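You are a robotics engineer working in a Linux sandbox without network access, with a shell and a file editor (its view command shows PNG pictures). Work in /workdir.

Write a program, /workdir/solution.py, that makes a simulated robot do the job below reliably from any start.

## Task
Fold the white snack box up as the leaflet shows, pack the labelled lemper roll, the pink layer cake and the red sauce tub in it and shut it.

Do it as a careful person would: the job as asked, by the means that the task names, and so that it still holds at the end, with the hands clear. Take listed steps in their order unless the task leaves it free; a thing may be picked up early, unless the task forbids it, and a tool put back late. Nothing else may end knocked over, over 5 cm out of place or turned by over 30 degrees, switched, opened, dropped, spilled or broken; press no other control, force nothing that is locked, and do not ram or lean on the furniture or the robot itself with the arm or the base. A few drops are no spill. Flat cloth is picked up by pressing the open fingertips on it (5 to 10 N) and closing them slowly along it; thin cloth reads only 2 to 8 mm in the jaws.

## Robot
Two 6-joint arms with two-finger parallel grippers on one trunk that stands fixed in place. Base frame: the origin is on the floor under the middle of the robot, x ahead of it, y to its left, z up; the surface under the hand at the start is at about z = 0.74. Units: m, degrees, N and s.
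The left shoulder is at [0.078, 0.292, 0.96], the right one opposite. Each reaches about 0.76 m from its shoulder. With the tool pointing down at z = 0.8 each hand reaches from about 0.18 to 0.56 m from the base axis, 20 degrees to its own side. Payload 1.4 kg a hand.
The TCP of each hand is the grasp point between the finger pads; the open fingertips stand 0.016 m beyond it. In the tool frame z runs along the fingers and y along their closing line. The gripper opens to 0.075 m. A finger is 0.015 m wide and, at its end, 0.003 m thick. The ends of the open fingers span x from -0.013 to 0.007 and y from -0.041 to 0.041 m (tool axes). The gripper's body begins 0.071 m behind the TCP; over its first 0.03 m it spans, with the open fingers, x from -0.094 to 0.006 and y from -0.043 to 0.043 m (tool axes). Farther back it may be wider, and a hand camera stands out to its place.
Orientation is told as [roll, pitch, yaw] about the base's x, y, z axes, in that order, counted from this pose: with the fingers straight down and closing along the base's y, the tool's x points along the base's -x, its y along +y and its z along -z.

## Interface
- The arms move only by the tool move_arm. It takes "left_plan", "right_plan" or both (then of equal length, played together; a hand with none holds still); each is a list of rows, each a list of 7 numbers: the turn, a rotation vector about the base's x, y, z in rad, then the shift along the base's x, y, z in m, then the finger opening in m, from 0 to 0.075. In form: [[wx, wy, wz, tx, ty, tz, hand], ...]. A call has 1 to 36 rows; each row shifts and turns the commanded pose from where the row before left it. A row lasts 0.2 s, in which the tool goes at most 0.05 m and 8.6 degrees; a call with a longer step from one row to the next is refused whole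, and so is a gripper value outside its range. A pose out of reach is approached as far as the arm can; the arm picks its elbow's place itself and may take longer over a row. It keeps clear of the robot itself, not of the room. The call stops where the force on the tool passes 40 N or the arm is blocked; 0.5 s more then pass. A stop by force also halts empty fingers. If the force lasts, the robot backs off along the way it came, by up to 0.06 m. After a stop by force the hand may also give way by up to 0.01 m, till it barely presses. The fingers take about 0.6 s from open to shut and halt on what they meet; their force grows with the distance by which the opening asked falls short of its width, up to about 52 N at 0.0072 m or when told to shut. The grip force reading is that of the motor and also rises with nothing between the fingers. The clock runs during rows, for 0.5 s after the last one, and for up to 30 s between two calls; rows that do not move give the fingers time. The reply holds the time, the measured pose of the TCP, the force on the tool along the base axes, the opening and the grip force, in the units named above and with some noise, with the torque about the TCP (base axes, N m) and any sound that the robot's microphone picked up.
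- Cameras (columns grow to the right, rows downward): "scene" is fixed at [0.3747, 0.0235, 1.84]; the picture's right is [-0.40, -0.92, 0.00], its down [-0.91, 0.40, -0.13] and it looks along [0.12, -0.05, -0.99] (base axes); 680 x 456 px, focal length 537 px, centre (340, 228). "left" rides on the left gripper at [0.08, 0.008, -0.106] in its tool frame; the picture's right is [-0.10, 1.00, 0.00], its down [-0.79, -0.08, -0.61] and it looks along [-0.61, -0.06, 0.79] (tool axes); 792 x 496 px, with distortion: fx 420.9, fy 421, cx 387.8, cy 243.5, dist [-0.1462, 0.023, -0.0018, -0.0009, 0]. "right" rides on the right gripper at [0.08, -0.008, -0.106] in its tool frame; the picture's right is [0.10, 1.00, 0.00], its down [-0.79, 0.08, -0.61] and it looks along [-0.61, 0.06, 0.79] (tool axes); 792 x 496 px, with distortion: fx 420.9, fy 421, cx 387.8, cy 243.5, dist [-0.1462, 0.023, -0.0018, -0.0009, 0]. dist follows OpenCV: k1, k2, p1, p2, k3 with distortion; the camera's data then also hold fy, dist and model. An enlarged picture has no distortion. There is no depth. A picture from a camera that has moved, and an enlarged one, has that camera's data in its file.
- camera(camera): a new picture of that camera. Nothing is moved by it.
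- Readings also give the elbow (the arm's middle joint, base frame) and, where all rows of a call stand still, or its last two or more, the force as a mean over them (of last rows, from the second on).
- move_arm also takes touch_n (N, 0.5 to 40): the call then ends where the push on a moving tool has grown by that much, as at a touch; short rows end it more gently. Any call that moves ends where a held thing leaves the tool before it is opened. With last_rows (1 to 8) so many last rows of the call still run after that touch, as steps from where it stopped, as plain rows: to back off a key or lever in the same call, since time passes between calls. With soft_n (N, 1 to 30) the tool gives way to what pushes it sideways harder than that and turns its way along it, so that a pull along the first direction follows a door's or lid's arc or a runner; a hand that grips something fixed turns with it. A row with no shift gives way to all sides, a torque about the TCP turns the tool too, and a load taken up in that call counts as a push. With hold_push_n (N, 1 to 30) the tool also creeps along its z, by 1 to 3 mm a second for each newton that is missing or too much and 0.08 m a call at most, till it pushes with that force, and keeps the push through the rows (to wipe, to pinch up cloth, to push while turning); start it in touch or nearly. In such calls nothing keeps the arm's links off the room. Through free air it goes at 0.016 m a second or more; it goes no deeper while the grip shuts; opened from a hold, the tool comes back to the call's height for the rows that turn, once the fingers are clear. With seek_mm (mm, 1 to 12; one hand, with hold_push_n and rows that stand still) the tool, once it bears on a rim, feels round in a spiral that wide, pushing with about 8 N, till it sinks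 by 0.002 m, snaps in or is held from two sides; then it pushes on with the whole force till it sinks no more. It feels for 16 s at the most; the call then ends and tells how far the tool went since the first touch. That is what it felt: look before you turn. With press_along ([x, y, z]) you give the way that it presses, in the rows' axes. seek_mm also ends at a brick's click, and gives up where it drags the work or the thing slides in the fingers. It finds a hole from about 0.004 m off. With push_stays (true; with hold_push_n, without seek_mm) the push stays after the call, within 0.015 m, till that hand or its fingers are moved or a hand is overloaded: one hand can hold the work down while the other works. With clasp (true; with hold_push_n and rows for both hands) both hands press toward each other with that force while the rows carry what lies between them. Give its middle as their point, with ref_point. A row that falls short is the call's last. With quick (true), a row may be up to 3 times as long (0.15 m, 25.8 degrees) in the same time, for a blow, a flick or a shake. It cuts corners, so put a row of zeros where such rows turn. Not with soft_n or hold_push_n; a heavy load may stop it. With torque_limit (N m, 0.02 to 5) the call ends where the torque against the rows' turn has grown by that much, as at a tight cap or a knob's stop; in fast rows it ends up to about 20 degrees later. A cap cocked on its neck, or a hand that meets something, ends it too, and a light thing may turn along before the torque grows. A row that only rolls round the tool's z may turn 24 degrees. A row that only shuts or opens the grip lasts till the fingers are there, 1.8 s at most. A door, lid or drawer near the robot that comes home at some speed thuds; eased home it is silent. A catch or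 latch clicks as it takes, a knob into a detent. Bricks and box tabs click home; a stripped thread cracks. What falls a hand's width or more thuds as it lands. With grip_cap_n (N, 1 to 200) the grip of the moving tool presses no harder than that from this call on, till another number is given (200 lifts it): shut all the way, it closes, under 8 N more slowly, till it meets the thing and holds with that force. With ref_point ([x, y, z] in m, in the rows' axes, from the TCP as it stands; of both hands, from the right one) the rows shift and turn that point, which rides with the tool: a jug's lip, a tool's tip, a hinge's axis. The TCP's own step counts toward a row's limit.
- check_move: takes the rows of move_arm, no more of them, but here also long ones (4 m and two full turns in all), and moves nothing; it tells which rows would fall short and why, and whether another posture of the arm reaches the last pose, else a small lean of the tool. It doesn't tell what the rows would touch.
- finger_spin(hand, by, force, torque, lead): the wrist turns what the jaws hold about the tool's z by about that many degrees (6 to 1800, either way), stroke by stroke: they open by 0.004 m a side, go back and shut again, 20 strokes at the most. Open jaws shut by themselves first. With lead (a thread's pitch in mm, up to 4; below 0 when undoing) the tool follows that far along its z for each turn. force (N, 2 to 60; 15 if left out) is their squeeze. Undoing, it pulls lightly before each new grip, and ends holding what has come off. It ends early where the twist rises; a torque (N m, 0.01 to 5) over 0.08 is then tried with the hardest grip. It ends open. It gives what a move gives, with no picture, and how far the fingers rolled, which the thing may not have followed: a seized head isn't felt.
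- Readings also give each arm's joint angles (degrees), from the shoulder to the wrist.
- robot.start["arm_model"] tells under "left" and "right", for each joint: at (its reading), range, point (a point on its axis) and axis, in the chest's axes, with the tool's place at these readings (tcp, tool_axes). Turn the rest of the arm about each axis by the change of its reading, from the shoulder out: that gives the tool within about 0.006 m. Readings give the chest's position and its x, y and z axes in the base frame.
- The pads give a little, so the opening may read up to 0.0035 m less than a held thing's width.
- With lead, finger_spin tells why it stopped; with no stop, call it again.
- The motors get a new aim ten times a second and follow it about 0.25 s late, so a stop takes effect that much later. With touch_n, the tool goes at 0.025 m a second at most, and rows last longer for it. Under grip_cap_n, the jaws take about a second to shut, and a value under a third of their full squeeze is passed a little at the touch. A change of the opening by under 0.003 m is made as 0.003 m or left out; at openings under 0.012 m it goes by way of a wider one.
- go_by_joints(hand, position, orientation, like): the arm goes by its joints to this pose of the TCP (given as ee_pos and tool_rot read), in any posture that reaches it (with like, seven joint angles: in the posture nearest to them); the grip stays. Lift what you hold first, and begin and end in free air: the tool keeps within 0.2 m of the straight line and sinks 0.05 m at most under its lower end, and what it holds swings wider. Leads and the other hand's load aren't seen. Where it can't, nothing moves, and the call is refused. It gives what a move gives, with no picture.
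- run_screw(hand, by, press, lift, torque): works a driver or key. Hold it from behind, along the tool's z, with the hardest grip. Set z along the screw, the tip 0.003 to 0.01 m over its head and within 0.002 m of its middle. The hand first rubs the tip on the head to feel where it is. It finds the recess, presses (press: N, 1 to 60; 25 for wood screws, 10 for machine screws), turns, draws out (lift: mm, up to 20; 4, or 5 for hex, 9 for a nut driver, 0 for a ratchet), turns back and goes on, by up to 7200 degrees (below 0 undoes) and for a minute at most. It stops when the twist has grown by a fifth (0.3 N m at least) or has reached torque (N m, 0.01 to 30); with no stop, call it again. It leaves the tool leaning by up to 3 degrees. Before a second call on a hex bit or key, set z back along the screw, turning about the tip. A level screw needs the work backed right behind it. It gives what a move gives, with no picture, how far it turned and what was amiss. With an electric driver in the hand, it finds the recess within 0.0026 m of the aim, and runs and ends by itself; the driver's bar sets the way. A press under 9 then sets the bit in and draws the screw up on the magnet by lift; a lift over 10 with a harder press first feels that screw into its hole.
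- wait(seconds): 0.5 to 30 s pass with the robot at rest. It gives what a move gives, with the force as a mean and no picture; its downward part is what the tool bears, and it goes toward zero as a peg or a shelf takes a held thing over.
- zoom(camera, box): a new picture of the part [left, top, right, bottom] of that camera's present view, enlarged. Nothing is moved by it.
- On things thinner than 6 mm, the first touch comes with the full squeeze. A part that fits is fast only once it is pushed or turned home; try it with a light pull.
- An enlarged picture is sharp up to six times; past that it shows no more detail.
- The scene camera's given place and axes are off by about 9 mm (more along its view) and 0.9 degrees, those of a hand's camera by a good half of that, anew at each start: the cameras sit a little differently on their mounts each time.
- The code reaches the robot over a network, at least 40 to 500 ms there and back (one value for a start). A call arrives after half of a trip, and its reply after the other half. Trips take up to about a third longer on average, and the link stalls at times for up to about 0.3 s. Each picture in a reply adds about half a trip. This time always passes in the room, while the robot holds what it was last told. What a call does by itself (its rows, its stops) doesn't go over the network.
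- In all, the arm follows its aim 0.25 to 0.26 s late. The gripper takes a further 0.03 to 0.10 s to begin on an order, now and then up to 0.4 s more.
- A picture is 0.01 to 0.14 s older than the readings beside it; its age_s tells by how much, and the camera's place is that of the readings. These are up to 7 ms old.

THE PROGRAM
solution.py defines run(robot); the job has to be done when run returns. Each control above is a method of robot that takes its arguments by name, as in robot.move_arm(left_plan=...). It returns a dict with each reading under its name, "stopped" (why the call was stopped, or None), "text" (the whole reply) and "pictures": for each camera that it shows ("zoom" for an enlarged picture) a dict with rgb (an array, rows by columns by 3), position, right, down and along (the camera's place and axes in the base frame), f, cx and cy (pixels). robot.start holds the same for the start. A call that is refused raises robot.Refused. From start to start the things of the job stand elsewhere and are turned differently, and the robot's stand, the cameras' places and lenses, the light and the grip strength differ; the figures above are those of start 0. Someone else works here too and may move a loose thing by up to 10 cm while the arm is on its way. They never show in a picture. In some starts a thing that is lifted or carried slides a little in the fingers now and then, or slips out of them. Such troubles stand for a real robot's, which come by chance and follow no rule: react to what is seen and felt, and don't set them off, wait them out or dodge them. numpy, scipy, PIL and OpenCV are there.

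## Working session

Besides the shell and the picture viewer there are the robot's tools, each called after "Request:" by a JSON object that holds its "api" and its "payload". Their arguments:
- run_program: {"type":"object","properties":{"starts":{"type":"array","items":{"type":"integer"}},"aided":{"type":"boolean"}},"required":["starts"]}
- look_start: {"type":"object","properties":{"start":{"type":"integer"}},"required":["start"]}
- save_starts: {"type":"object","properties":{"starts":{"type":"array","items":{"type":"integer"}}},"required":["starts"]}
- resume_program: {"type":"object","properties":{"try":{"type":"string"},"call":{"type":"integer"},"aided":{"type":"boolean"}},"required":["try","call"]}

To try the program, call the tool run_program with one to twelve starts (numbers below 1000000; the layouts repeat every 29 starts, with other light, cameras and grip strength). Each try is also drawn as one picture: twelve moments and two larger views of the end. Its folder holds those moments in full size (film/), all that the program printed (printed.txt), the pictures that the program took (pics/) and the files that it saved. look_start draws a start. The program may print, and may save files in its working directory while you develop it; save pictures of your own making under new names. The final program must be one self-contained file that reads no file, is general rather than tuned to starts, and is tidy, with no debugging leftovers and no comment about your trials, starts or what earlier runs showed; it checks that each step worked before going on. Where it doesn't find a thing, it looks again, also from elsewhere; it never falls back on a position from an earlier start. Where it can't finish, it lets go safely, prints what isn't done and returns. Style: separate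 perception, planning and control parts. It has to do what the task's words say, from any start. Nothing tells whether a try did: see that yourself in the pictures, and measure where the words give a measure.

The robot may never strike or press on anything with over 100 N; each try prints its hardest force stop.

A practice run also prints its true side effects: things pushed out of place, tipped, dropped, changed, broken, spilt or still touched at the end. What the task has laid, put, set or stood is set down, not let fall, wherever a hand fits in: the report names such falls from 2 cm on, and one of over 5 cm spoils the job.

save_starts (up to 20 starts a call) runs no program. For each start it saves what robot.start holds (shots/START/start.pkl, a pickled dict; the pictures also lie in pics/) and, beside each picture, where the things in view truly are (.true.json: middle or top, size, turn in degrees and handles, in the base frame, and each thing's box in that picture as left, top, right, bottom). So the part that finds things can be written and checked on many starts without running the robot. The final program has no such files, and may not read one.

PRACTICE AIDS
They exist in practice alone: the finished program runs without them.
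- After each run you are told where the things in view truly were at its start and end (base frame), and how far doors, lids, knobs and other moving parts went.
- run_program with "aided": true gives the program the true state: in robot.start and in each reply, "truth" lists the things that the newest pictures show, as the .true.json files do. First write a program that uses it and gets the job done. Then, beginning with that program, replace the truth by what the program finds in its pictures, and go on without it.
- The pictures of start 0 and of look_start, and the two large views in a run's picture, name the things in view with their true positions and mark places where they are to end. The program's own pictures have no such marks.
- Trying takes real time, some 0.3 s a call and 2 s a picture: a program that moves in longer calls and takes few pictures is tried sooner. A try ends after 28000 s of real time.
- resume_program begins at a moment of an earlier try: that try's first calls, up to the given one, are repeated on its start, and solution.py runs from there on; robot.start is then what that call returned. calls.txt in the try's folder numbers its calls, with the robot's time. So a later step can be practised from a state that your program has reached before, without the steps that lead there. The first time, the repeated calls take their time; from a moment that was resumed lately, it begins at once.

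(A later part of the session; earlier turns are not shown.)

```bash
cd /workdir && wc -l src/*.py && cat src/g_job.py
```

```text
   156 src/a_math.py
   242 src/b_model.py
   498 src/c_vision.py
   642 src/d_plan.py
   138 src/e_control.py
    83 src/f_senses.py
   576 src/g_job.py
  2335 total


# ----------------------------------------------------------------------------
# The job
# ----------------------------------------------------------------------------
class Job:
    def __init__(self, robot):
        self.estimate = Estimate()
        self.arms = Arms(robot, self.estimate)
        self.eyes = Eyes(robot, self.arms)
        self.tabletop, self.bench = self.eyes.tabletop, None
        self.loose, self.packed, self.holding = {}, {}, set()

    @property
    def carton(self):
        return self.estimate.carton()

    def note(self, text):
        pass

    def persist(self, step, *args, tries=3):
        """Does a step; after a setback clears the hands and does it again."""
        for left in reversed(range(tries)):
            try:
                return step(*args)
            except Setback as setback:
                self.note('setback: %s' % setback)
                self.clear_hands()
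                if not left:
                    raise
                print('Trying again, for %s.' % setback)

    # Moving the hands

    def obstacles(self, but=None):
        snacks = [snack.points() for name, snack in self.loose.items() if name != but]
        return np.vstack([carton_points(self.carton, ('base',)), self.tabletop.obstacles()] + snacks)

    def travel(self, hand, goal):
        arms, other = self.arms, OTHER[hand]
        obstacles = np.vstack([self.obstacles(), piece_points(robot_pieces(other, arms.joints(other), arms.opening(other)))])
        arms.swing({hand: plan_travel(hand, arms.aim[hand], goal, obstacles)})
        arms.realign(hand)

    def retire(self, *hands, to=rest_aim):
        for hand in hands:
            if np.linalg.norm(self.arms.aim[hand].point - to(hand).point) > 0.005:
                self.travel(hand, to(hand))

    def let_up(self, *hands, back=0.03):
        aims = {hand: self.arms.aim[hand] for hand in hands}
        self.arms.follow({hand: [aim.relaxed(), aim.withdrawn(back)] for hand, aim in aims.items()}, pace=0.02)

    def press(self, hand, aims):
        """Pushes as hard as the aims ask, or as the robot's force limit allows."""
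        try:
            self.arms.follow({hand: aims})
        except Stopped:
            self.arms.follow({hand: [aims[-1].relaxed()], OTHER[hand]: [self.arms.aim[OTHER[hand]]]})

    def take(self, hand, grip, opening, back, rise=0.0):
        """Comes in along the fingers and shuts them on card."""
        self.travel(hand, grip.but(opening=opening).withdrawn(back).shifted(rise * Z))
        if not self.holding:
            self.confirm_box()
        self.arms.follow({hand: [grip.relaxed().but(opening=opening)]}, pace=0.02)
        self.shut_on_card(hand, [grip.relaxed(), grip], 35)

    def shut_on_card(self, hand, aims, force=25):
        self.arms.follow({hand: aims}, grip_cap_n=force)
        self.check_card(hand)

    def check_card(self, hand):
        if self.arms.opening(hand) < 0.0012:
            raise Setback('the %s hand does not have the card' % hand)

    def let_go(self, hand, opening=0.02, back=0.06, rise=0.015):
        aim = self.arms.aim[hand].relaxed()
        opened = aim.but(opening=opening)
        self.holding.discard(hand)
        self.arms.follow({hand: [aim] + [opened] * 3 + [opened.withdrawn(back).shifted(rise * Z)]}, pace=0.02)

    def clear_hands(self):
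        """Both hands stop pushing, open, draw back from where they truly are and go to rest."""
        for hand in sorted(HANDS, key=lambda hand: hand in self.holding):
            now = self.arms.actual(hand).relaxed()
            if np.linalg.norm(now.point - rest_aim(hand).point) > 0.03:
                now = now.but(opening=min(self.arms.opening(hand) + 0.014, OPEN))
                way = [now] * 4 + [aim for aim in (now.withdrawn(0.04), now.withdrawn(0.09)) if reach_margin(hand, [aim]) > 2]
                self.arms.follow({hand: way}, pace=0.02)
                self.retire(hand)
        self.holding.clear()

    # Finding things

    def views_from_elsewhere(self, *scene_views):
        """Ever more views of the table, for as long as they are asked for; hands that hold the box stay."""
        free = [hand for hand in HANDS if hand not in self.holding]
        for place in (rest_aim, lookout_aim):
            self.retire(*free, to=place)
            yield from (look() for look in scene_views)
            yield from (self.eyes.view(hand) for hand in free)

    def find_box(self, twists=range(-36, 37, 6), least=0.55):
        for view in self.views_from_elsewhere(lambda: self.eyes.view('scene')):
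            if self.eyes.search_box(view, twists, least):
                self.eyes.refine(self.eyes.box_view(), least=least)
                return view
        raise Setback('the box is not to be seen')

    def look_at_box(self, shift=0.006, twist=2, least=0.4):
        self.estimate.doubt_place(shift, twist)
        if not self.eyes.refine(self.eyes.box_view(), least=least):
            self.find_box(least=least)
        self.note('looked')

    def confirm_box(self):
        """Makes sure that the box, which no hand holds, has stayed in its place."""
        planned = self.carton
        self.estimate.doubt_place(0.003, 1)
        if not (self.eyes.refine(self.eyes.box_view(), least=0.42) and self.carton.near(planned, 0.007, 3)):
            raise Setback('the box is not where it was')

    def check_bend(self, crease, least, most):
        """Measures a crease; one that the view doesn't show is taken to be as expected."""
        angle = self.eyes.measure_bend(self.eyes.box_view(), crease, 0, most)
< truncated lines 182-310 >
... counts as packed."""
        seen, score = self.eyes.spot(self.eyes.box_view(), snack.at(TABLE * Z + 3 * MM * Z, 0))
        self.note('snacks in box %.2f %s' % (score, seen and self.carton.local(seen.foot)))
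        if score > 0.25 and (abs(self.carton.local(seen.foot))[:2] < (85, 55)).all():
            self.packed[snack.name] = seen
            self.loose.pop(snack.name)
        return snack.name in self.packed

    def pack(self, name):
        self.look_at_box()
        if self.lies_in_box(self.loose[name]):
            return
        if not self.carton.near(WORK_PLACE, 0.03, 9):
            self.fetch_box()
        self.find_snacks([self.loose[name]])
        plan = plan_packing(self.loose[name], self.carton, self.obstacles(but=name))
        if plan is None:
            self.move_aside(self.loose[name], carton_points(self.carton))
            raise Setback('the %s could not be packed from where it was' % name)
        self.move(*plan, self.confirm_box)
        self.retire(plan[0].hand)
        if not self.lies_in_box(self.loose[name]):
            raise Setback('the %s is not to be seen in the box' % name)

    # Bringing the blank to the bench

    def bring_blank(self):
        for _ in range(8):
            self.find_box()
            self.note('blank')
            carton, goal = self.carton, self.bench.flat
            if carton.near(goal, 0.014, 4):
                return
            way = plan_slide_way(carton, carton.towards(goal, 1 / FOLLOWS), self.tabletop)
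            strokes = plan_slide(way, self.tabletop)
            for hand in HANDS:
                self.travel(hand, strokes[hand][0].withdrawn(0.03))
            self.confirm_box()
            self.arms.follow({hand: [aims[0].relaxed()] + aims for hand, aims in strokes.items()}, pace=0.015)
            self.note('slid')
            self.let_up(*HANDS)
            end = carton.towards(way[len(strokes['left']) - 1], FOLLOWS)
            self.estimate.expect_place(end.centre, end.yaw, 0.02, 6)
        raise Setback('the blank does not follow the fingers')

    def lay_out(self):
        """Leaves the flat blank at its place on the bench, with room round it."""
        self.find_box()
        self.make_room()
        if not self.carton.near(self.bench.flat, 0.014, 4):
            self.bring_blank()
            self.make_room()
        self.calibrate(5)
        self.look_at_box()

    # Folding

    def tip_base(self, hand, hold):
        """With the back wall held flat, the base is raised and let down again; gives the tilt that it keeps."""
        side, arms = self.bench.side, self.arms
        push = self.carton.axes[:, 1]
        self.travel(hand, plan_raising(self.carton, side, 9)[0].relaxed().shifted(0.02 * Z - 0.007 * push))
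        self.estimate.doubt_place(0.003, 1)
        self.eyes.refine(self.eyes.view(hand))
        aims = plan_raising(self.carton, side, 9)
        arms.follow({hand: [aims[0].shifted(-0.006 * push).but(force=-2.5 * Z), aims[0].but(force=5 * push - 2.3 * Z)]}, pace=0.007)
        self.note('edge')
        arms.follow({hand: aims, OTHER[hand]: plan_counter(hold, aims)})
        arms.wait(2)
        self.note('raised')
        off = [aims[-1].relaxed(), aims[-1].relaxed().shifted(-0.09 * push)]
        arms.follow({hand: off, OTHER[hand]: [hold]}, pace=0.02)
        self.estimate.flat = 'back'
        arms.follow({hand: [front_grip(self.carton.bent({'back': 22}), side, -92, 0.05, 23).withdrawn(0.06)]}, pace=0.03)
        tilt = self.eyes.measure_bend(self.eyes.view(hand), 'back', 0, 45)
        self.note('tilt %s' % tilt)
        if tilt is None or tilt < 10:
            raise Setback('the base did not come up')
        return tilt

    def raise_walls(self):
        """Folds the back wall and the front wall, and turns the box with its front toward the robot."""
        bench, side, arms = self.bench, self.bench.side, self.arms
        self.look_at_box()
        if not self.carton.near(bench.flat, 0.025, 7):
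            self.lay_out()
        hand, holder, hold = HAND_AT[-side], HAND_AT[side], back_wall_hold(self.carton, side)
        self.travel(holder, hold.withdrawn(0.03))
        self.confirm_box()
        arms.follow({holder: [hold.relaxed(), hold]})
        tilt = self.tip_base(hand, hold)
        around = front_grip(self.carton, side, -92, 0.05, max(45 - tilt, 0))
        grip = front_grip(self.carton.bent({'back': 45}), side)
        arms.follow({hand: [around.withdrawn(0.04), around, grip.but(opening=0.012)]})
        self.shut_on_card(hand, [grip])
        self.estimate.expect_bend('back', 45, 3)
        self.let_up(holder)
        self.retire(holder)
        self.note('pinched')
        arms.follow({hand: plan_overfolding(self.carton, bench)}, pace=0.02)
        arms.wait(15)
        self.note('overfolded')
        self.check_card(hand)
        arms.follow({hand: plan_front_wall(bench)}, pace=0.02)
        arms.wait(10)
        self.note('front bent')
        eased = bench.turned.bent({'front': 76})
        arms.follow({hand: plan_turning(bench) + [front_grip(eased, side)]}, pace=0.02)
        self.note('turned')
        self.check_card(hand)
        self.let_go(hand, 0.03, 0.11, 0)
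        self.estimate.flat = 'base'
        self.estimate.expect_place(eased.centre, eased.yaw, 0.012, 4)
        self.estimate.expect_bend('front', 68, 5)
        self.estimate.expect_bend('back', 67, 5)
        self.estimate.doubt_bends(['lid'], 2)
        self.retire(hand)
        self.look_at_box()

    def take_box(self, side):
        """A hand takes the box, which no hand holds, and brings it to its place."""
        self.look_at_box()
        self.take(HAND_AT[side], box_hold(self.carton, side).relaxed(), 0.03, 0.055, 0.015)
        self.arms.follow({HAND_AT[side]: plan_squaring(self.carton, side)}, pace=0.015)
        self.estimate.expect_place(WORK_PLACE.centre, WORK_PLACE.yaw, 0.006, 2)
        self.estimate.expect_bend('front', 89, 2)
        self.holding.add(HAND_AT[side])

    def fetch_box(self):
        """Brings the walled box back to its place from wherever it has got to."""
        side = -1 if self.carton.centre[1] > 0 else 1
        self.take_box(side)
        self.let_go(HAND_AT[side])
        self.retire(HAND_AT[side])
        self.look_at_box()

    def hold_box(self, side):
        """The hand of one side comes to hold the box, and the other hand is free."""
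        hand = HAND_AT[side]
        if not self.holding:
            self.look_at_box()
            if self.carton.bends['inner', side] > 45 and not self.carton.near(WORK_PLACE, 0.03, 9):
                self.fetch_box()
            self.take_box(side)
        elif hand not in self.holding:
            self.take(hand, box_hold(self.carton, side), 0.026, 0.055, 0.015)
            self.holding.add(hand)
        if OTHER[hand] in self.holding:
            self.let_go(OTHER[hand])
        self.look_at_box()

    def release_box(self):
        for hand in sorted(self.holding):
            self.let_go(hand)
        self.retire(*HANDS)

    def work(self, hand, aims, **options):
        """One hand goes through its aims while the other holds the box against it."""
        holder = OTHER[hand]
        hold = self.arms.aim[holder]
        self.arms.follow({hand: aims + aims[-1:], holder: plan_bracing(hold, aims) + [hold]}, **options)
        self.check_card(holder)

    def fold_ear(self, ear, side):
        self.hold_box(-side)
        hand, carton = HAND_AT[side], self.carton
        if ear == 'front ear':
            aims = plan_front_ear(carton, side)
            self.travel(hand, aims[0].withdrawn(0.06))
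        else:
            aims = plan_back_ear(carton, side)
            self.travel(hand, aims[0].shifted(0.05 * side * carton.axes[:, 0] + 0.01 * Z))
            self.estimate.expect_bend('back', 57, 5)
        self.work(hand, aims)
        self.estimate.expect_bend((ear, side), 93, 5)
        self.note(ear)
        self.check_bend((ear, side), 60, 125)

    def right_back_wall(self, side):
        self.hold_box(-side)
        hand, aims = HAND_AT[side], plan_righting(self.carton, side)
        self.travel(hand, aims[0])
        self.arms.follow({hand: aims[1:]}, pace=0.015)
        self.estimate.expect_bend('back', 80, 3)
        self.eyes.measure_bend(self.eyes.box_view(), 'back', 60, 95)

    def roll_side_wall(self, side):
        """The holder tips the box about a line on its own side, so that a finger gets under the free edge."""
        self.hold_box(-side)
        hand, holder, arms, carton = HAND_AT[side], HAND_AT[-side], self.arms, self.carton
        pivot = 98 if carton.bends['inner', -side] > 45 else 150
        aims, hold, out = plan_side_wall(carton, side), arms.aim[holder], side * carton.axes[:, 0]
        under = aims[0].relaxed()
        self.travel(hand, under.shifted(0.035 * out + 0.01 * Z))
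        arms.follow({holder: [hold.relaxed(), hold.relaxed().turned(carton.at(-pivot * side, 0), carton.axes[:, 1], -6 * side)]})
        self.note('tilted')
        arms.follow({hand: [under.shifted(0.03 * out), under]})
        arms.follow({hand: aims[:1], holder: [hold.relaxed(), hold]})
        self.work(hand, aims[1:])
        self.note('laid over')
        arms.follow({hand: plan_tuck(carton, side)})
        self.note('tucked')
        heard = arms.clicks
        for force in (25, 35, 50):
            arms.follow({hand: [arms.aim[hand].relaxed().but(opening=0.0)] * 3}, grip_cap_n=force)
            if arms.opening(hand) < 0.0115:
                break
        self.note('shut %d' % force)
        arms.follow({hand: [side_hold(carton, side, 0.0, 0)]}, grip_cap_n=25)
        for _ in range(5):
            clicked = arms.clicks >= heard + 2
            self.press(hand, [side_hold(carton, side, 0.0, 16)] * 3)
            self.press(hand, [side_hold(carton, side, 0.013, press) for press in (16, 26, 26)])
            self.note('press')
            if clicked:
                break
        if arms.clicks == heard:
            raise Setback('the tabs of a side wall did not click home')
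        arms.follow({hand: [side_hold(carton, side, 0.013, 8), side_hold(carton, side, 0.0, 8)]}, grip_cap_n=20)
        for crease in ('outer', 'rim', 'inner', 'front ear', 'back ear'):
            self.estimate.expect_bend((crease, side), 90, 1)
        for wall in ('front', 'back'):
            self.estimate.expect_bend(wall, 88, 2)
        self.holding.add(hand)
        self.note('clicks %d' % (arms.clicks - heard))

    def fold_flap(self, side):
        self.hold_box(-side)
        hand, aims = HAND_AT[side], plan_flap(self.carton, side)
        self.take(hand, aims[0].relaxed(), 0.06, 0.04)
        self.work(hand, aims[:4])
        self.note('flap turned')
        self.work(hand, aims[4:] + aims[-1:] * 5, pace=0.008)
        self.note('flap pushed')
        self.work(hand, [aims[-2].relaxed(), aims[-2].relaxed().shifted(0.02 * Z).withdrawn(0.06)])
        self.estimate.expect_bend('flap', 60, 5)
        self.check_bend('flap', 40, 100)

    def fold_wing(self, side):
        self.hold_box(-side)
        hand, aims = HAND_AT[side], plan_wing(self.carton, side)
        self.travel(hand, aims[0].withdrawn(0.04))
        self.work(hand, aims[:7])
        self.note('wing pushed')
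        self.work(hand, aims[7:-4], grip_cap_n=20)
        self.note('wing squeezed')
        self.work(hand, aims[-4:])
        self.estimate.expect_bend(('wing', side), 90, 4)
        self.check_bend(('wing', side), 65, 120)

    def set_fork(self, side):
        """The fingers get astride the flap's crease, with the flap folded far enough to pass the front wall."""
        hand = HAND_AT[side]
        for lead in (0.7, 1.4, 0.0):
            self.travel(hand, plan_fork_entry(self.carton, side, 0)[0].withdrawn(0.02))
            self.estimate.doubt_bends(['lid', 'flap'], 3)
            self.eyes.refine(self.eyes.view(hand), least=0.4)
            self.note('looked')
            aims = plan_fork_entry(self.carton, side, lead)
            self.work(hand, aims)
            self.note('astride')
            now = self.arms.actual(hand)
            if abs(now.point[2] - aims[-1].point[2] + 0.004) < 0.016:
                return
            self.work(hand, [now.relaxed().but(opening=0.068), aims[0]])
        raise Setback('the flap did not go between the fingers')

    def shut_lid(self, side):
        self.hold_box(-side)
        self.set_fork(side)
        hand, arms, carton, angle = HAND_AT[side], self.arms, self.carton, 54
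        self.let_go(OTHER[hand])
        self.retire(OTHER[hand])
        arms.follow({hand: [lid_fork(carton, side, t) for t in (6, 14, 26, 40, angle)]})
        self.note('lid %d' % angle)
        for _ in range(6):
            now = arms.actual(hand)
            spare = (now.point[2] - abs(now.axes[2, 1]) * FORK / 2 - TABLE) / MM - 77
            if spare < 3:
                break
            angle += np.clip(spare / 2, 2, 8)
            arms.follow({hand: [lid_fork(carton, side, angle)]})
            self.note('lid %d' % angle)
        aims = plan_shutting(carton, side, 70)
        arms.follow({hand: aims})
        self.note('shutting')
        arms.wait(7)
        arms.follow({hand: [aims[-1].relaxed(), aims[-1].relaxed().shifted(0.08 * Z)]})
        self.retire(hand)
        for crease in ('lid', 'flap'):
            self.estimate.expect_bend(crease, 90, 2)
        self.look_at_box(0.012, 3)
        self.check_bend('lid', 80, 92)


def job_steps(job):
    """The steps in the leaflet's order. The ears are folded first on the side whose wall is rolled in last."""
    def first():
        return -job.bench.side

    return ([('find the box and the snacks', job.survey), ('lay the blank out', job.lay_out),
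             ('raise the front and back walls', job.raise_walls)]
            + [('fold a %s in' % ear, lambda ear=ear, sign=sign: job.fold_ear(ear, sign * first()))
               for sign in (1, -1) for ear in ('back ear', 'front ear')]
            + [('set the back wall upright', lambda: job.right_back_wall(-first())),
               ('roll the first side wall in', lambda: job.roll_side_wall(-first())),
               ('roll the second side wall in', lambda: job.roll_side_wall(first())), ('let the box go', job.release_box)]
            + [('pack the %s' % snack.name, lambda snack=snack: job.pack(snack.name)) for snack in SNACKS]
            + [('bend the tuck flap', lambda: job.fold_flap(1)), ('bend the right wing', lambda: job.fold_wing(1)),
               ('bend the left wing', lambda: job.fold_wing(-1)), ('shut the lid', lambda: job.shut_lid(-1))])


def run(robot):
    job = Job(robot)
    steps = job_steps(job)
    for index, (_, step) in enumerate(steps):
        try:
            job.persist(step)
        except Setback as setback:
            print('Stopped, for %s. Not done: %s.' % (setback, '; '.join(name for name, _ in steps[index:])))
            return
    print('The box is folded, packed and shut.')
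```

```bash
cd /workdir && cat src/e_control.py src/f_senses.py dev/R.py tools/build.py tools/brief.py
```

```text
# ----------------------------------------------------------------------------
# Control
# ----------------------------------------------------------------------------
class Stopped(Setback):
    """The robot ended a move early."""


class Arms:
    """Moves the soft arms: a force is made by commanding a pose beyond the one that the hand is to have."""

    def __init__(self, robot, estimate):
        self.robot, self.estimate, self.reading = robot, estimate, robot.start
        self.command, self.aim, self.clicks = {}, {}, 0
        self.adrift = set(HANDS)
        for hand in HANDS:
            self.anchor(hand, self.reading[hand + '_opening'])

    def joints(self, hand):
        return inverse(hand, np.array(self.reading[hand + '_ee_pos']), from_rpy(self.reading[hand + '_tool_rot']))

    def opening(self, hand):
        return self.reading[hand + '_opening']

    def anchor(self, hand, opening):
        """Takes the pose of a hand that touches nothing as its command."""
        q = self.joints(hand)
        self.command[hand] = q
        self.aim[hand] = aim_of(hand, q + self.estimate.joint_error(hand, q), opening)

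    def spring_torques(self, hand):
        return JOINT_STIFFNESS * (self.command[hand] - self.joints(hand))

    def actual(self, hand):
        """The present aim with the place, axes and force that the hand truly has."""
        q, aim, torques = self.joints(hand), self.aim[hand], self.spring_torques(hand)
        p, R, joints, axes = arm_links(hand, q + self.estimate.joint_error(hand, q) - JOINT_GIVE * torques)
        point = p + R @ aim.offset
        trust = vec(1, 1, 1, 4, 4, 4)
        force = np.linalg.lstsq(np.cross(axes, point - joints) * trust[:, None], torques * trust, rcond=None)[0]
        return aim.but(point=point, axes=R, force=force)

    def command_for(self, hand, aim):
        q = aim.joints(hand)
        if q is not None:
            q = aim.command(hand, q) - self.estimate.joint_error(hand, q)
        if joint_margin(q) < 0:
            raise Setback('a pose is out of reach of the %s hand' % hand)
        return q

    def follow(self, paths, pace=0.012, **options):
        """Leads hands through their lists of aims in step, by at most `pace` metres of command a row."""
        count = max(len(path) for path in paths.values())
        stations = {hand: [self.aim[hand]] + path + path[-1:] * (count - len(path)) for hand, path in paths.items()}
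        steps = {hand: [] for hand in paths}
        for i in range(count):
            ends = {hand: (steps[hand][-1][1] if steps[hand] else self.command[hand],
                           self.command_for(hand, stations[hand][i + 1])) for hand in paths}
            rows = max(self.rows_between(hand, *ends[hand], pace) for hand in paths)
            for hand in paths:
                a, b = stations[hand][i:i + 2]
                slack = ends[hand][0] - self.command_for(hand, a)
                for share in np.linspace(0, 1, rows + 1)[1:]:
                    aim = a.towards(b, share)
                    steps[hand].append((aim, self.command_for(hand, aim) + slack * (1 - share)))
        self.play(steps, **options)

    def swing(self, paths, pace=0.04):
        """Takes hands through their lists of aims in free air, straight by the joints."""
        count = max(len(path) for path in paths.values())
        steps = {hand: [(self.aim[hand], self.command[hand])] for hand in paths}
        for i in range(count):
            aims = {hand: path[min(i, len(path) - 1)] for hand, path in paths.items()}
            ends = {hand: (steps[hand][-1][1], self.command_for(hand, aims[hand])) for hand in paths}
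            rows = max(self.rows_between(hand, *ends[hand], pace) for hand in paths)
            for hand, (a, b) in ends.items():
                steps[hand] += [(aims[hand], a + (b - a) * share) for share in np.linspace(0, 1, rows + 1)[1:]]
        self.play({hand: way[1:] for hand, way in steps.items()})

    @staticmethod
    def rows_between(hand, a, b, pace):
        poses = [forward(hand, a + (b - a) * share) for share in np.linspace(0, 1, 7)]
        shift = max(np.linalg.norm(v[0] - u[0]) for u, v in zip(poses, poses[1:]))
        twist = max(np.linalg.norm(log_rot(v[1] @ u[1].T)) for u, v in zip(poses, poses[1:]))
        return int(np.ceil(6 * max(shift / pace, np.degrees(twist) / min(7.0, 500 * pace), 0.01)))

    def play(self, steps, holding=False, **options):
        """Sends lists of (aim, commanded joints) to the robot, a row each. Unless `holding`, card may leave the fingers.
        Any stop makes the measured poses the commands of both hands."""
        done, lapses = 0, 0
        while done < max(map(len, steps.values())):
            ways = {hand: way[done:done + 36] for hand, way in steps.items()}
            self.ask(self.robot.move_arm, **{hand + '_plan': self.rows(hand, way) for hand, way in ways.items()}, **options)
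            for hand, way in ways.items():
                self.aim[hand], self.command[hand] = way[-1]
            self.clicks += self.reading['text'].count('click')
            stop = self.reading['stopped']
            if stop:
                idle = {hand: [(self.aim[hand], self.command[hand])] * max(map(len, steps.values())) for hand in HANDS}
                self.command, self.adrift = {hand: self.joints(hand) for hand in HANDS}, set(HANDS)
                if holding or 'left the tool' not in stop or lapses > 5:
                    raise Stopped(stop)
                row = done + int(re.search(r'row (\d+)', stop).group(1)) - 1
                steps, done, lapses = self.rejoined({**idle, **steps}, row), 0, lapses + 1
            elif 'out of reach' in self.reading['text']:
                self.adrift.update(steps)
                raise Setback('a pose was out of reach')
            else:
                done += 36

    def rows(self, hand, way):
        poses = [forward(hand, q) for q in [self.command[hand]] + [q for _, q in way]]
        return [[float(v) for v in (*log_rot(b[1] @ a[1].T), *(b[0] - a[0]), aim.opening)]
                for a, b, (aim, _) in zip(poses, poses[1:], way)]

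    def ask(self, control, **arguments):
        try:
            self.reading = control(**arguments)
        except self.robot.Refused as refusal:
            raise Setback('the robot refused a move (%s)' % refusal)

    def wait(self, seconds):
        self.ask(self.robot.wait, seconds=seconds)

    def rejoined(self, steps, row):
        """The steps from a row on, after rows that lead there from the present commands."""
        count = max(self.rows_between(hand, self.command[hand], way[row][1], 0.02) for hand, way in steps.items())
        return {hand: [(way[row][0], self.command[hand] + (way[row][1] - self.command[hand]) * k / count)
                       for k in range(1, count)] + way[row:] for hand, way in steps.items()}

    def realign(self, hand):
        """A stop leaves the robot's command known only roughly; a move to an absolute pose in free air mends that."""
        if hand in self.adrift:
            position, axes = forward(hand, self.command[hand])
            self.ask(self.robot.go_by_joints, hand=hand, position=position.tolist(), orientation=to_rpy(axes).tolist(),
                     like=self.reading[hand + '_joint angles'])
            self.adrift.discard(hand)


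# ----------------------------------------------------------------------------
# Looking
# ----------------------------------------------------------------------------
NEAR_SEARCH = WIDE_SEARCH[1:]
FINE_SEARCH = ((8, (4, 3, 2)), WIDE_SEARCH[-1])


class Eyes:
    """Takes pictures and feeds them to the estimate."""

    def __init__(self, robot, arms):
        self.robot, self.arms, self.estimate = robot, arms, arms.estimate
        self.scene = self.wrap(robot.start['pictures']['scene'], 'scene')
        self.white, self.tabletop = {}, Tabletop()

    def wrap(self, picture, camera):
        view = View(picture, camera, {h: self.arms.joints(h) for h in HANDS}, {h: self.arms.opening(h) for h in HANDS})
        self.estimate.aim_view(view)
        return view

    def view(self, camera):
        return self.wrap(self.robot.camera(camera=camera)['pictures'][camera], camera)

    def close_up(self, points):
        """An enlarged picture from the scene camera that takes in the points."""
        self.estimate.aim_view(self.scene)
        pixels, size = self.scene.project(points)[0], self.scene.size
        half = size * np.clip(((np.ptp(pixels, axis=0) + 24) / size).max(), 0.17, 1.0) / 2
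        middle = np.clip((pixels.min(0) + pixels.max(0)) / 2, half, size - half)
        box = [int(v) for v in (*(middle - half), *(middle + half))]
        return self.wrap(self.robot.zoom(camera='scene', box=box)['pictures']['zoom'], 'scene')

    def box_view(self):
        return self.close_up(carton_points(self.estimate.carton()))

    def refine(self, view, search=NEAR_SEARCH, least=0.55):
        hidden = self.estimate.robot_cover(view)
        fit = self.estimate.fit_carton(view, hidden, self.estimate.x, search)
        if fit is None or fit.score < least:
            return None
        self.estimate.accept(fit)
        if view.camera not in self.white and fit.weight.sum() > 40:
            self.white[view.camera] = card_colour(view, hidden, self.estimate.carton())
        return fit

    def search_box(self, view, twists, least=0.55):
        """Looks for the box all over a view, turned by any of the twists."""
        found, score = find_carton(view, self.estimate.robot_cover(view), self.estimate.carton(), twists)
        if score < 0.25:
            return None
        known = self.estimate.x.copy(), self.estimate.cov.copy()
        self.estimate.expect_place(found.centre, found.yaw, 0.02, 4)
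        fit = self.refine(view, FINE_SEARCH if view.camera == 'scene' else WIDE_SEARCH, least)
        if fit is None:
            self.estimate.x, self.estimate.cov = known
        return fit

    def measure_bend(self, view, crease, low, high):
        """Finds a crease's angle within a range; None where the view doesn't show it."""
        angles = np.arange(low, high + 0.1, 1.0)
        evidence = self.estimate.scan_bend(view, self.estimate.robot_cover(view), crease, angles)
        if evidence.max() < 2:
            return None
        self.estimate.expect_bend(crease, angles[evidence.argmax()], 3)
        self.refine(view, least=0.45)
        return self.estimate.carton().bends[crease]

    def tints(self, view):
        return tint_masks(view, self.white.get(view.camera, self.white['scene']))

    def map_table(self, views):
        for view in views:
            hidden = self.estimate.robot_cover(view)
            self.tabletop.add(view, self.tints(view), hidden)
        self.tabletop.conclude(self.estimate.carton())

    def spot(self, view, snack):
        """A snack as a view shows it, and how well it fits."""
        hidden = self.estimate.robot_cover(view)
        card = view.cover(self.estimate.carton().pieces(), 2)
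        return find_snack(view, self.tints(view), hidden, card, snack, self.tabletop)
"""step runner with logging for the whole pipeline"""
import pickle,sys,time,os,traceback,contextlib,glob
from H import *
SN={'lemper roll':'labelled lemper roll','layer cake':'pink layer cake','sauce tub':'red sauce tub'}
class Run:
    def __init__(s,robot,mark=None):
        if mark:
            m=pickle.load(open('/workdir/runs/'+mark+'.pkl','rb')); s.spy=Spy(robot,m['n'],m['start'],m['true'],m['box']); s.spy.things=m['things']; s.J=m['J']
            s.J.arms.robot=s.J.eyes.robot=s.spy
        else:
            s.spy=Spy(robot); s.J=Job(s.spy)
        s.A,s.E,s.I=s.J.arms,s.J.estimate,s.J.eyes; s.last=dict(s.spy.true); s.k=0; s.said={}; s.hook()
    def hook(s):
        s.J.note=s.note
        def refine(view,*a,**k):
            f=Eyes.refine(s.I,view,*a,**k); s.k+=1
            g=f or s.E.fit_carton(view,s.E.robot_cover(view),s.E.x,a[0] if a else NEAR_SEARCH)
            print('[%d%s %s%s]'%(s.k,view.camera[0],g and '%.2f w%d'%(g.score,g.weight.sum()),'' if f else ' REJECTED'),end=''); Image.fromarray(draw_fit(view,g,s.E.robot_cover(view))).save('fit%02d.jpg'%s.k); return f
        s.I.refine=refine
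    def mark(s,name):
        J=s.J; J.arms.robot=J.eyes.robot=None; del J.note,s.I.refine
        pickle.dump(dict(n=s.spy.n,start=s.spy.start,true=s.spy.true,box=s.spy.box,things=s.spy.things,J=J),open('%s.pkl'%name,'wb'))
        J.arms.robot=J.eyes.robot=s.spy; s.hook(); print('MARK',name,'call',s.spy.n,'t=%.0f'%getattr(s.spy,'time',0))
    def note(s,text):
        C=s.E.carton()
        if text.startswith('setback'): print('!!',' < '.join('%s:%d'%(x.name,x.lineno) for x in traceback.extract_tb(sys.exc_info()[2])[:0:-1]))
        if text.startswith('measured'):
            k=eval(text[9:text.rindex(' ')]) if '(' in text else text.split()[1]; v=text.split()[-1]; text='measured %s %s true %s'%(tag(k),v[:4],s.spy.angles(k))
        if not text.startswith(('snacks','seen','gripped','set down','trouble')): Lab.note(s,text)
        else:
            print('#%d %s'%(s.spy.n,text),end='')
            for n,k in {**s.J.loose,**s.J.packed}.items():
                t=s.spy.things.get(SN[n]); key=(tuple(k.foot),t and tuple(t['centre'])); same=s.said.get(n)==key; s.said[n]=key
                if t and not same: print(' %s at %s err(%.0f,%.0f,%.0f) z%.0f tilt%s'%(n[-4:],(np.array(t['centre'][:2])*1e3).round().astype(int),*((k.foot-t['centre'])[:2]*1e3),0 if k.round else wrap(k.yaw-t['yaw'],180),(t['centre'][2]-TABLE-k.size[2]/2)*1e3,t.get('tilt')),end='')
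            print(' open',[round(s.A.opening(h)*1e3,1) for h in HANDS])
        if text=='looked':
            bad=['%s %.0f/%.0f'%(tag(k),C.bends[k],v) for k,v in s.spy.true.items() if abs(C.bends[k]-v)>5 and k in s.spy.seen]
            if bad: print('      est/true',', '.join(bad))
def main(robot,last=99,mark=None):
    """mark='075/13': go on after step 13 of run 075 at this start"""
    with open('log.txt','w',buffering=1) as f, contextlib.redirect_stdout(f):
        R=Run(robot,mark and mark.replace('/','_start%s/'%os.getcwd().split('start')[-1])); first=int(mark.split('/')[1])+1 if mark else 0; res='ok'
        for i,(name,step) in list(enumerate(job_steps(R.J)))[first:last+1]:
            print('==',i,name)
            try: R.J.persist(step); R.mark(i)
            except Exception as e:
                print('!!',' < '.join('%s:%d'%(x.name,x.lineno) for x in traceback.extract_tb(e.__traceback__)[:1:-1]),repr(e)); res='FAILED in %d %s at call %d: %r'%(i,name,R.spy.n,e); R.I.view('scene'); R.note('failed'); break
            if i==0: T=R.J.tabletop; print('side',R.J.bench.side); m=np.dstack([T.bare*90+(T.extent>0)*60,(T.extent>0)*100,T.covered*80]).astype(np.uint8); m[T.cells(T.fixtures)]=255; Image.fromarray(m[::-1,::-1]).save('map.png')
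        R.I.view('scene'); print('END',res,'|',R.spy.angles())
    print(res,'| setbacks',open('log.txt').read().count('setback:'),'|',R.spy.angles(*[k for k in ('lid','flap') if k in R.spy.true]))
import glob,sys
text=''.join(open(f).read() for f in sorted(glob.glob('/workdir/src/*.py')))
open('/workdir/solution.py' if sys.argv[1:]==['final'] else '/workdir/dev/core.py','w').write(text)
"""brief.py RUN: setbacks, notes and results of a batch"""
import sys,glob,re
for f in sorted(glob.glob('/workdir/runs/%s_*/log.txt'%sys.argv[1])):
    print('=====',f.split('/')[-2]); step=''
    for l in open(f):
        l=re.sub(r'\[\d+[slr] [\d.]+ w\d+\]','',l.rstrip())
        if l.startswith('=='): step=l[3:5]
        if 'NOTE' in l and re.search(r'heard: (click|thud)(, click)*\.?$|left the tool|arrived',l) and 'thud' not in l: continue
        if re.search(r'!!|setback|NOTE|END|trouble'+''.join('|'+a for a in sys.argv[2:]),l): print(step,l[:230])
```

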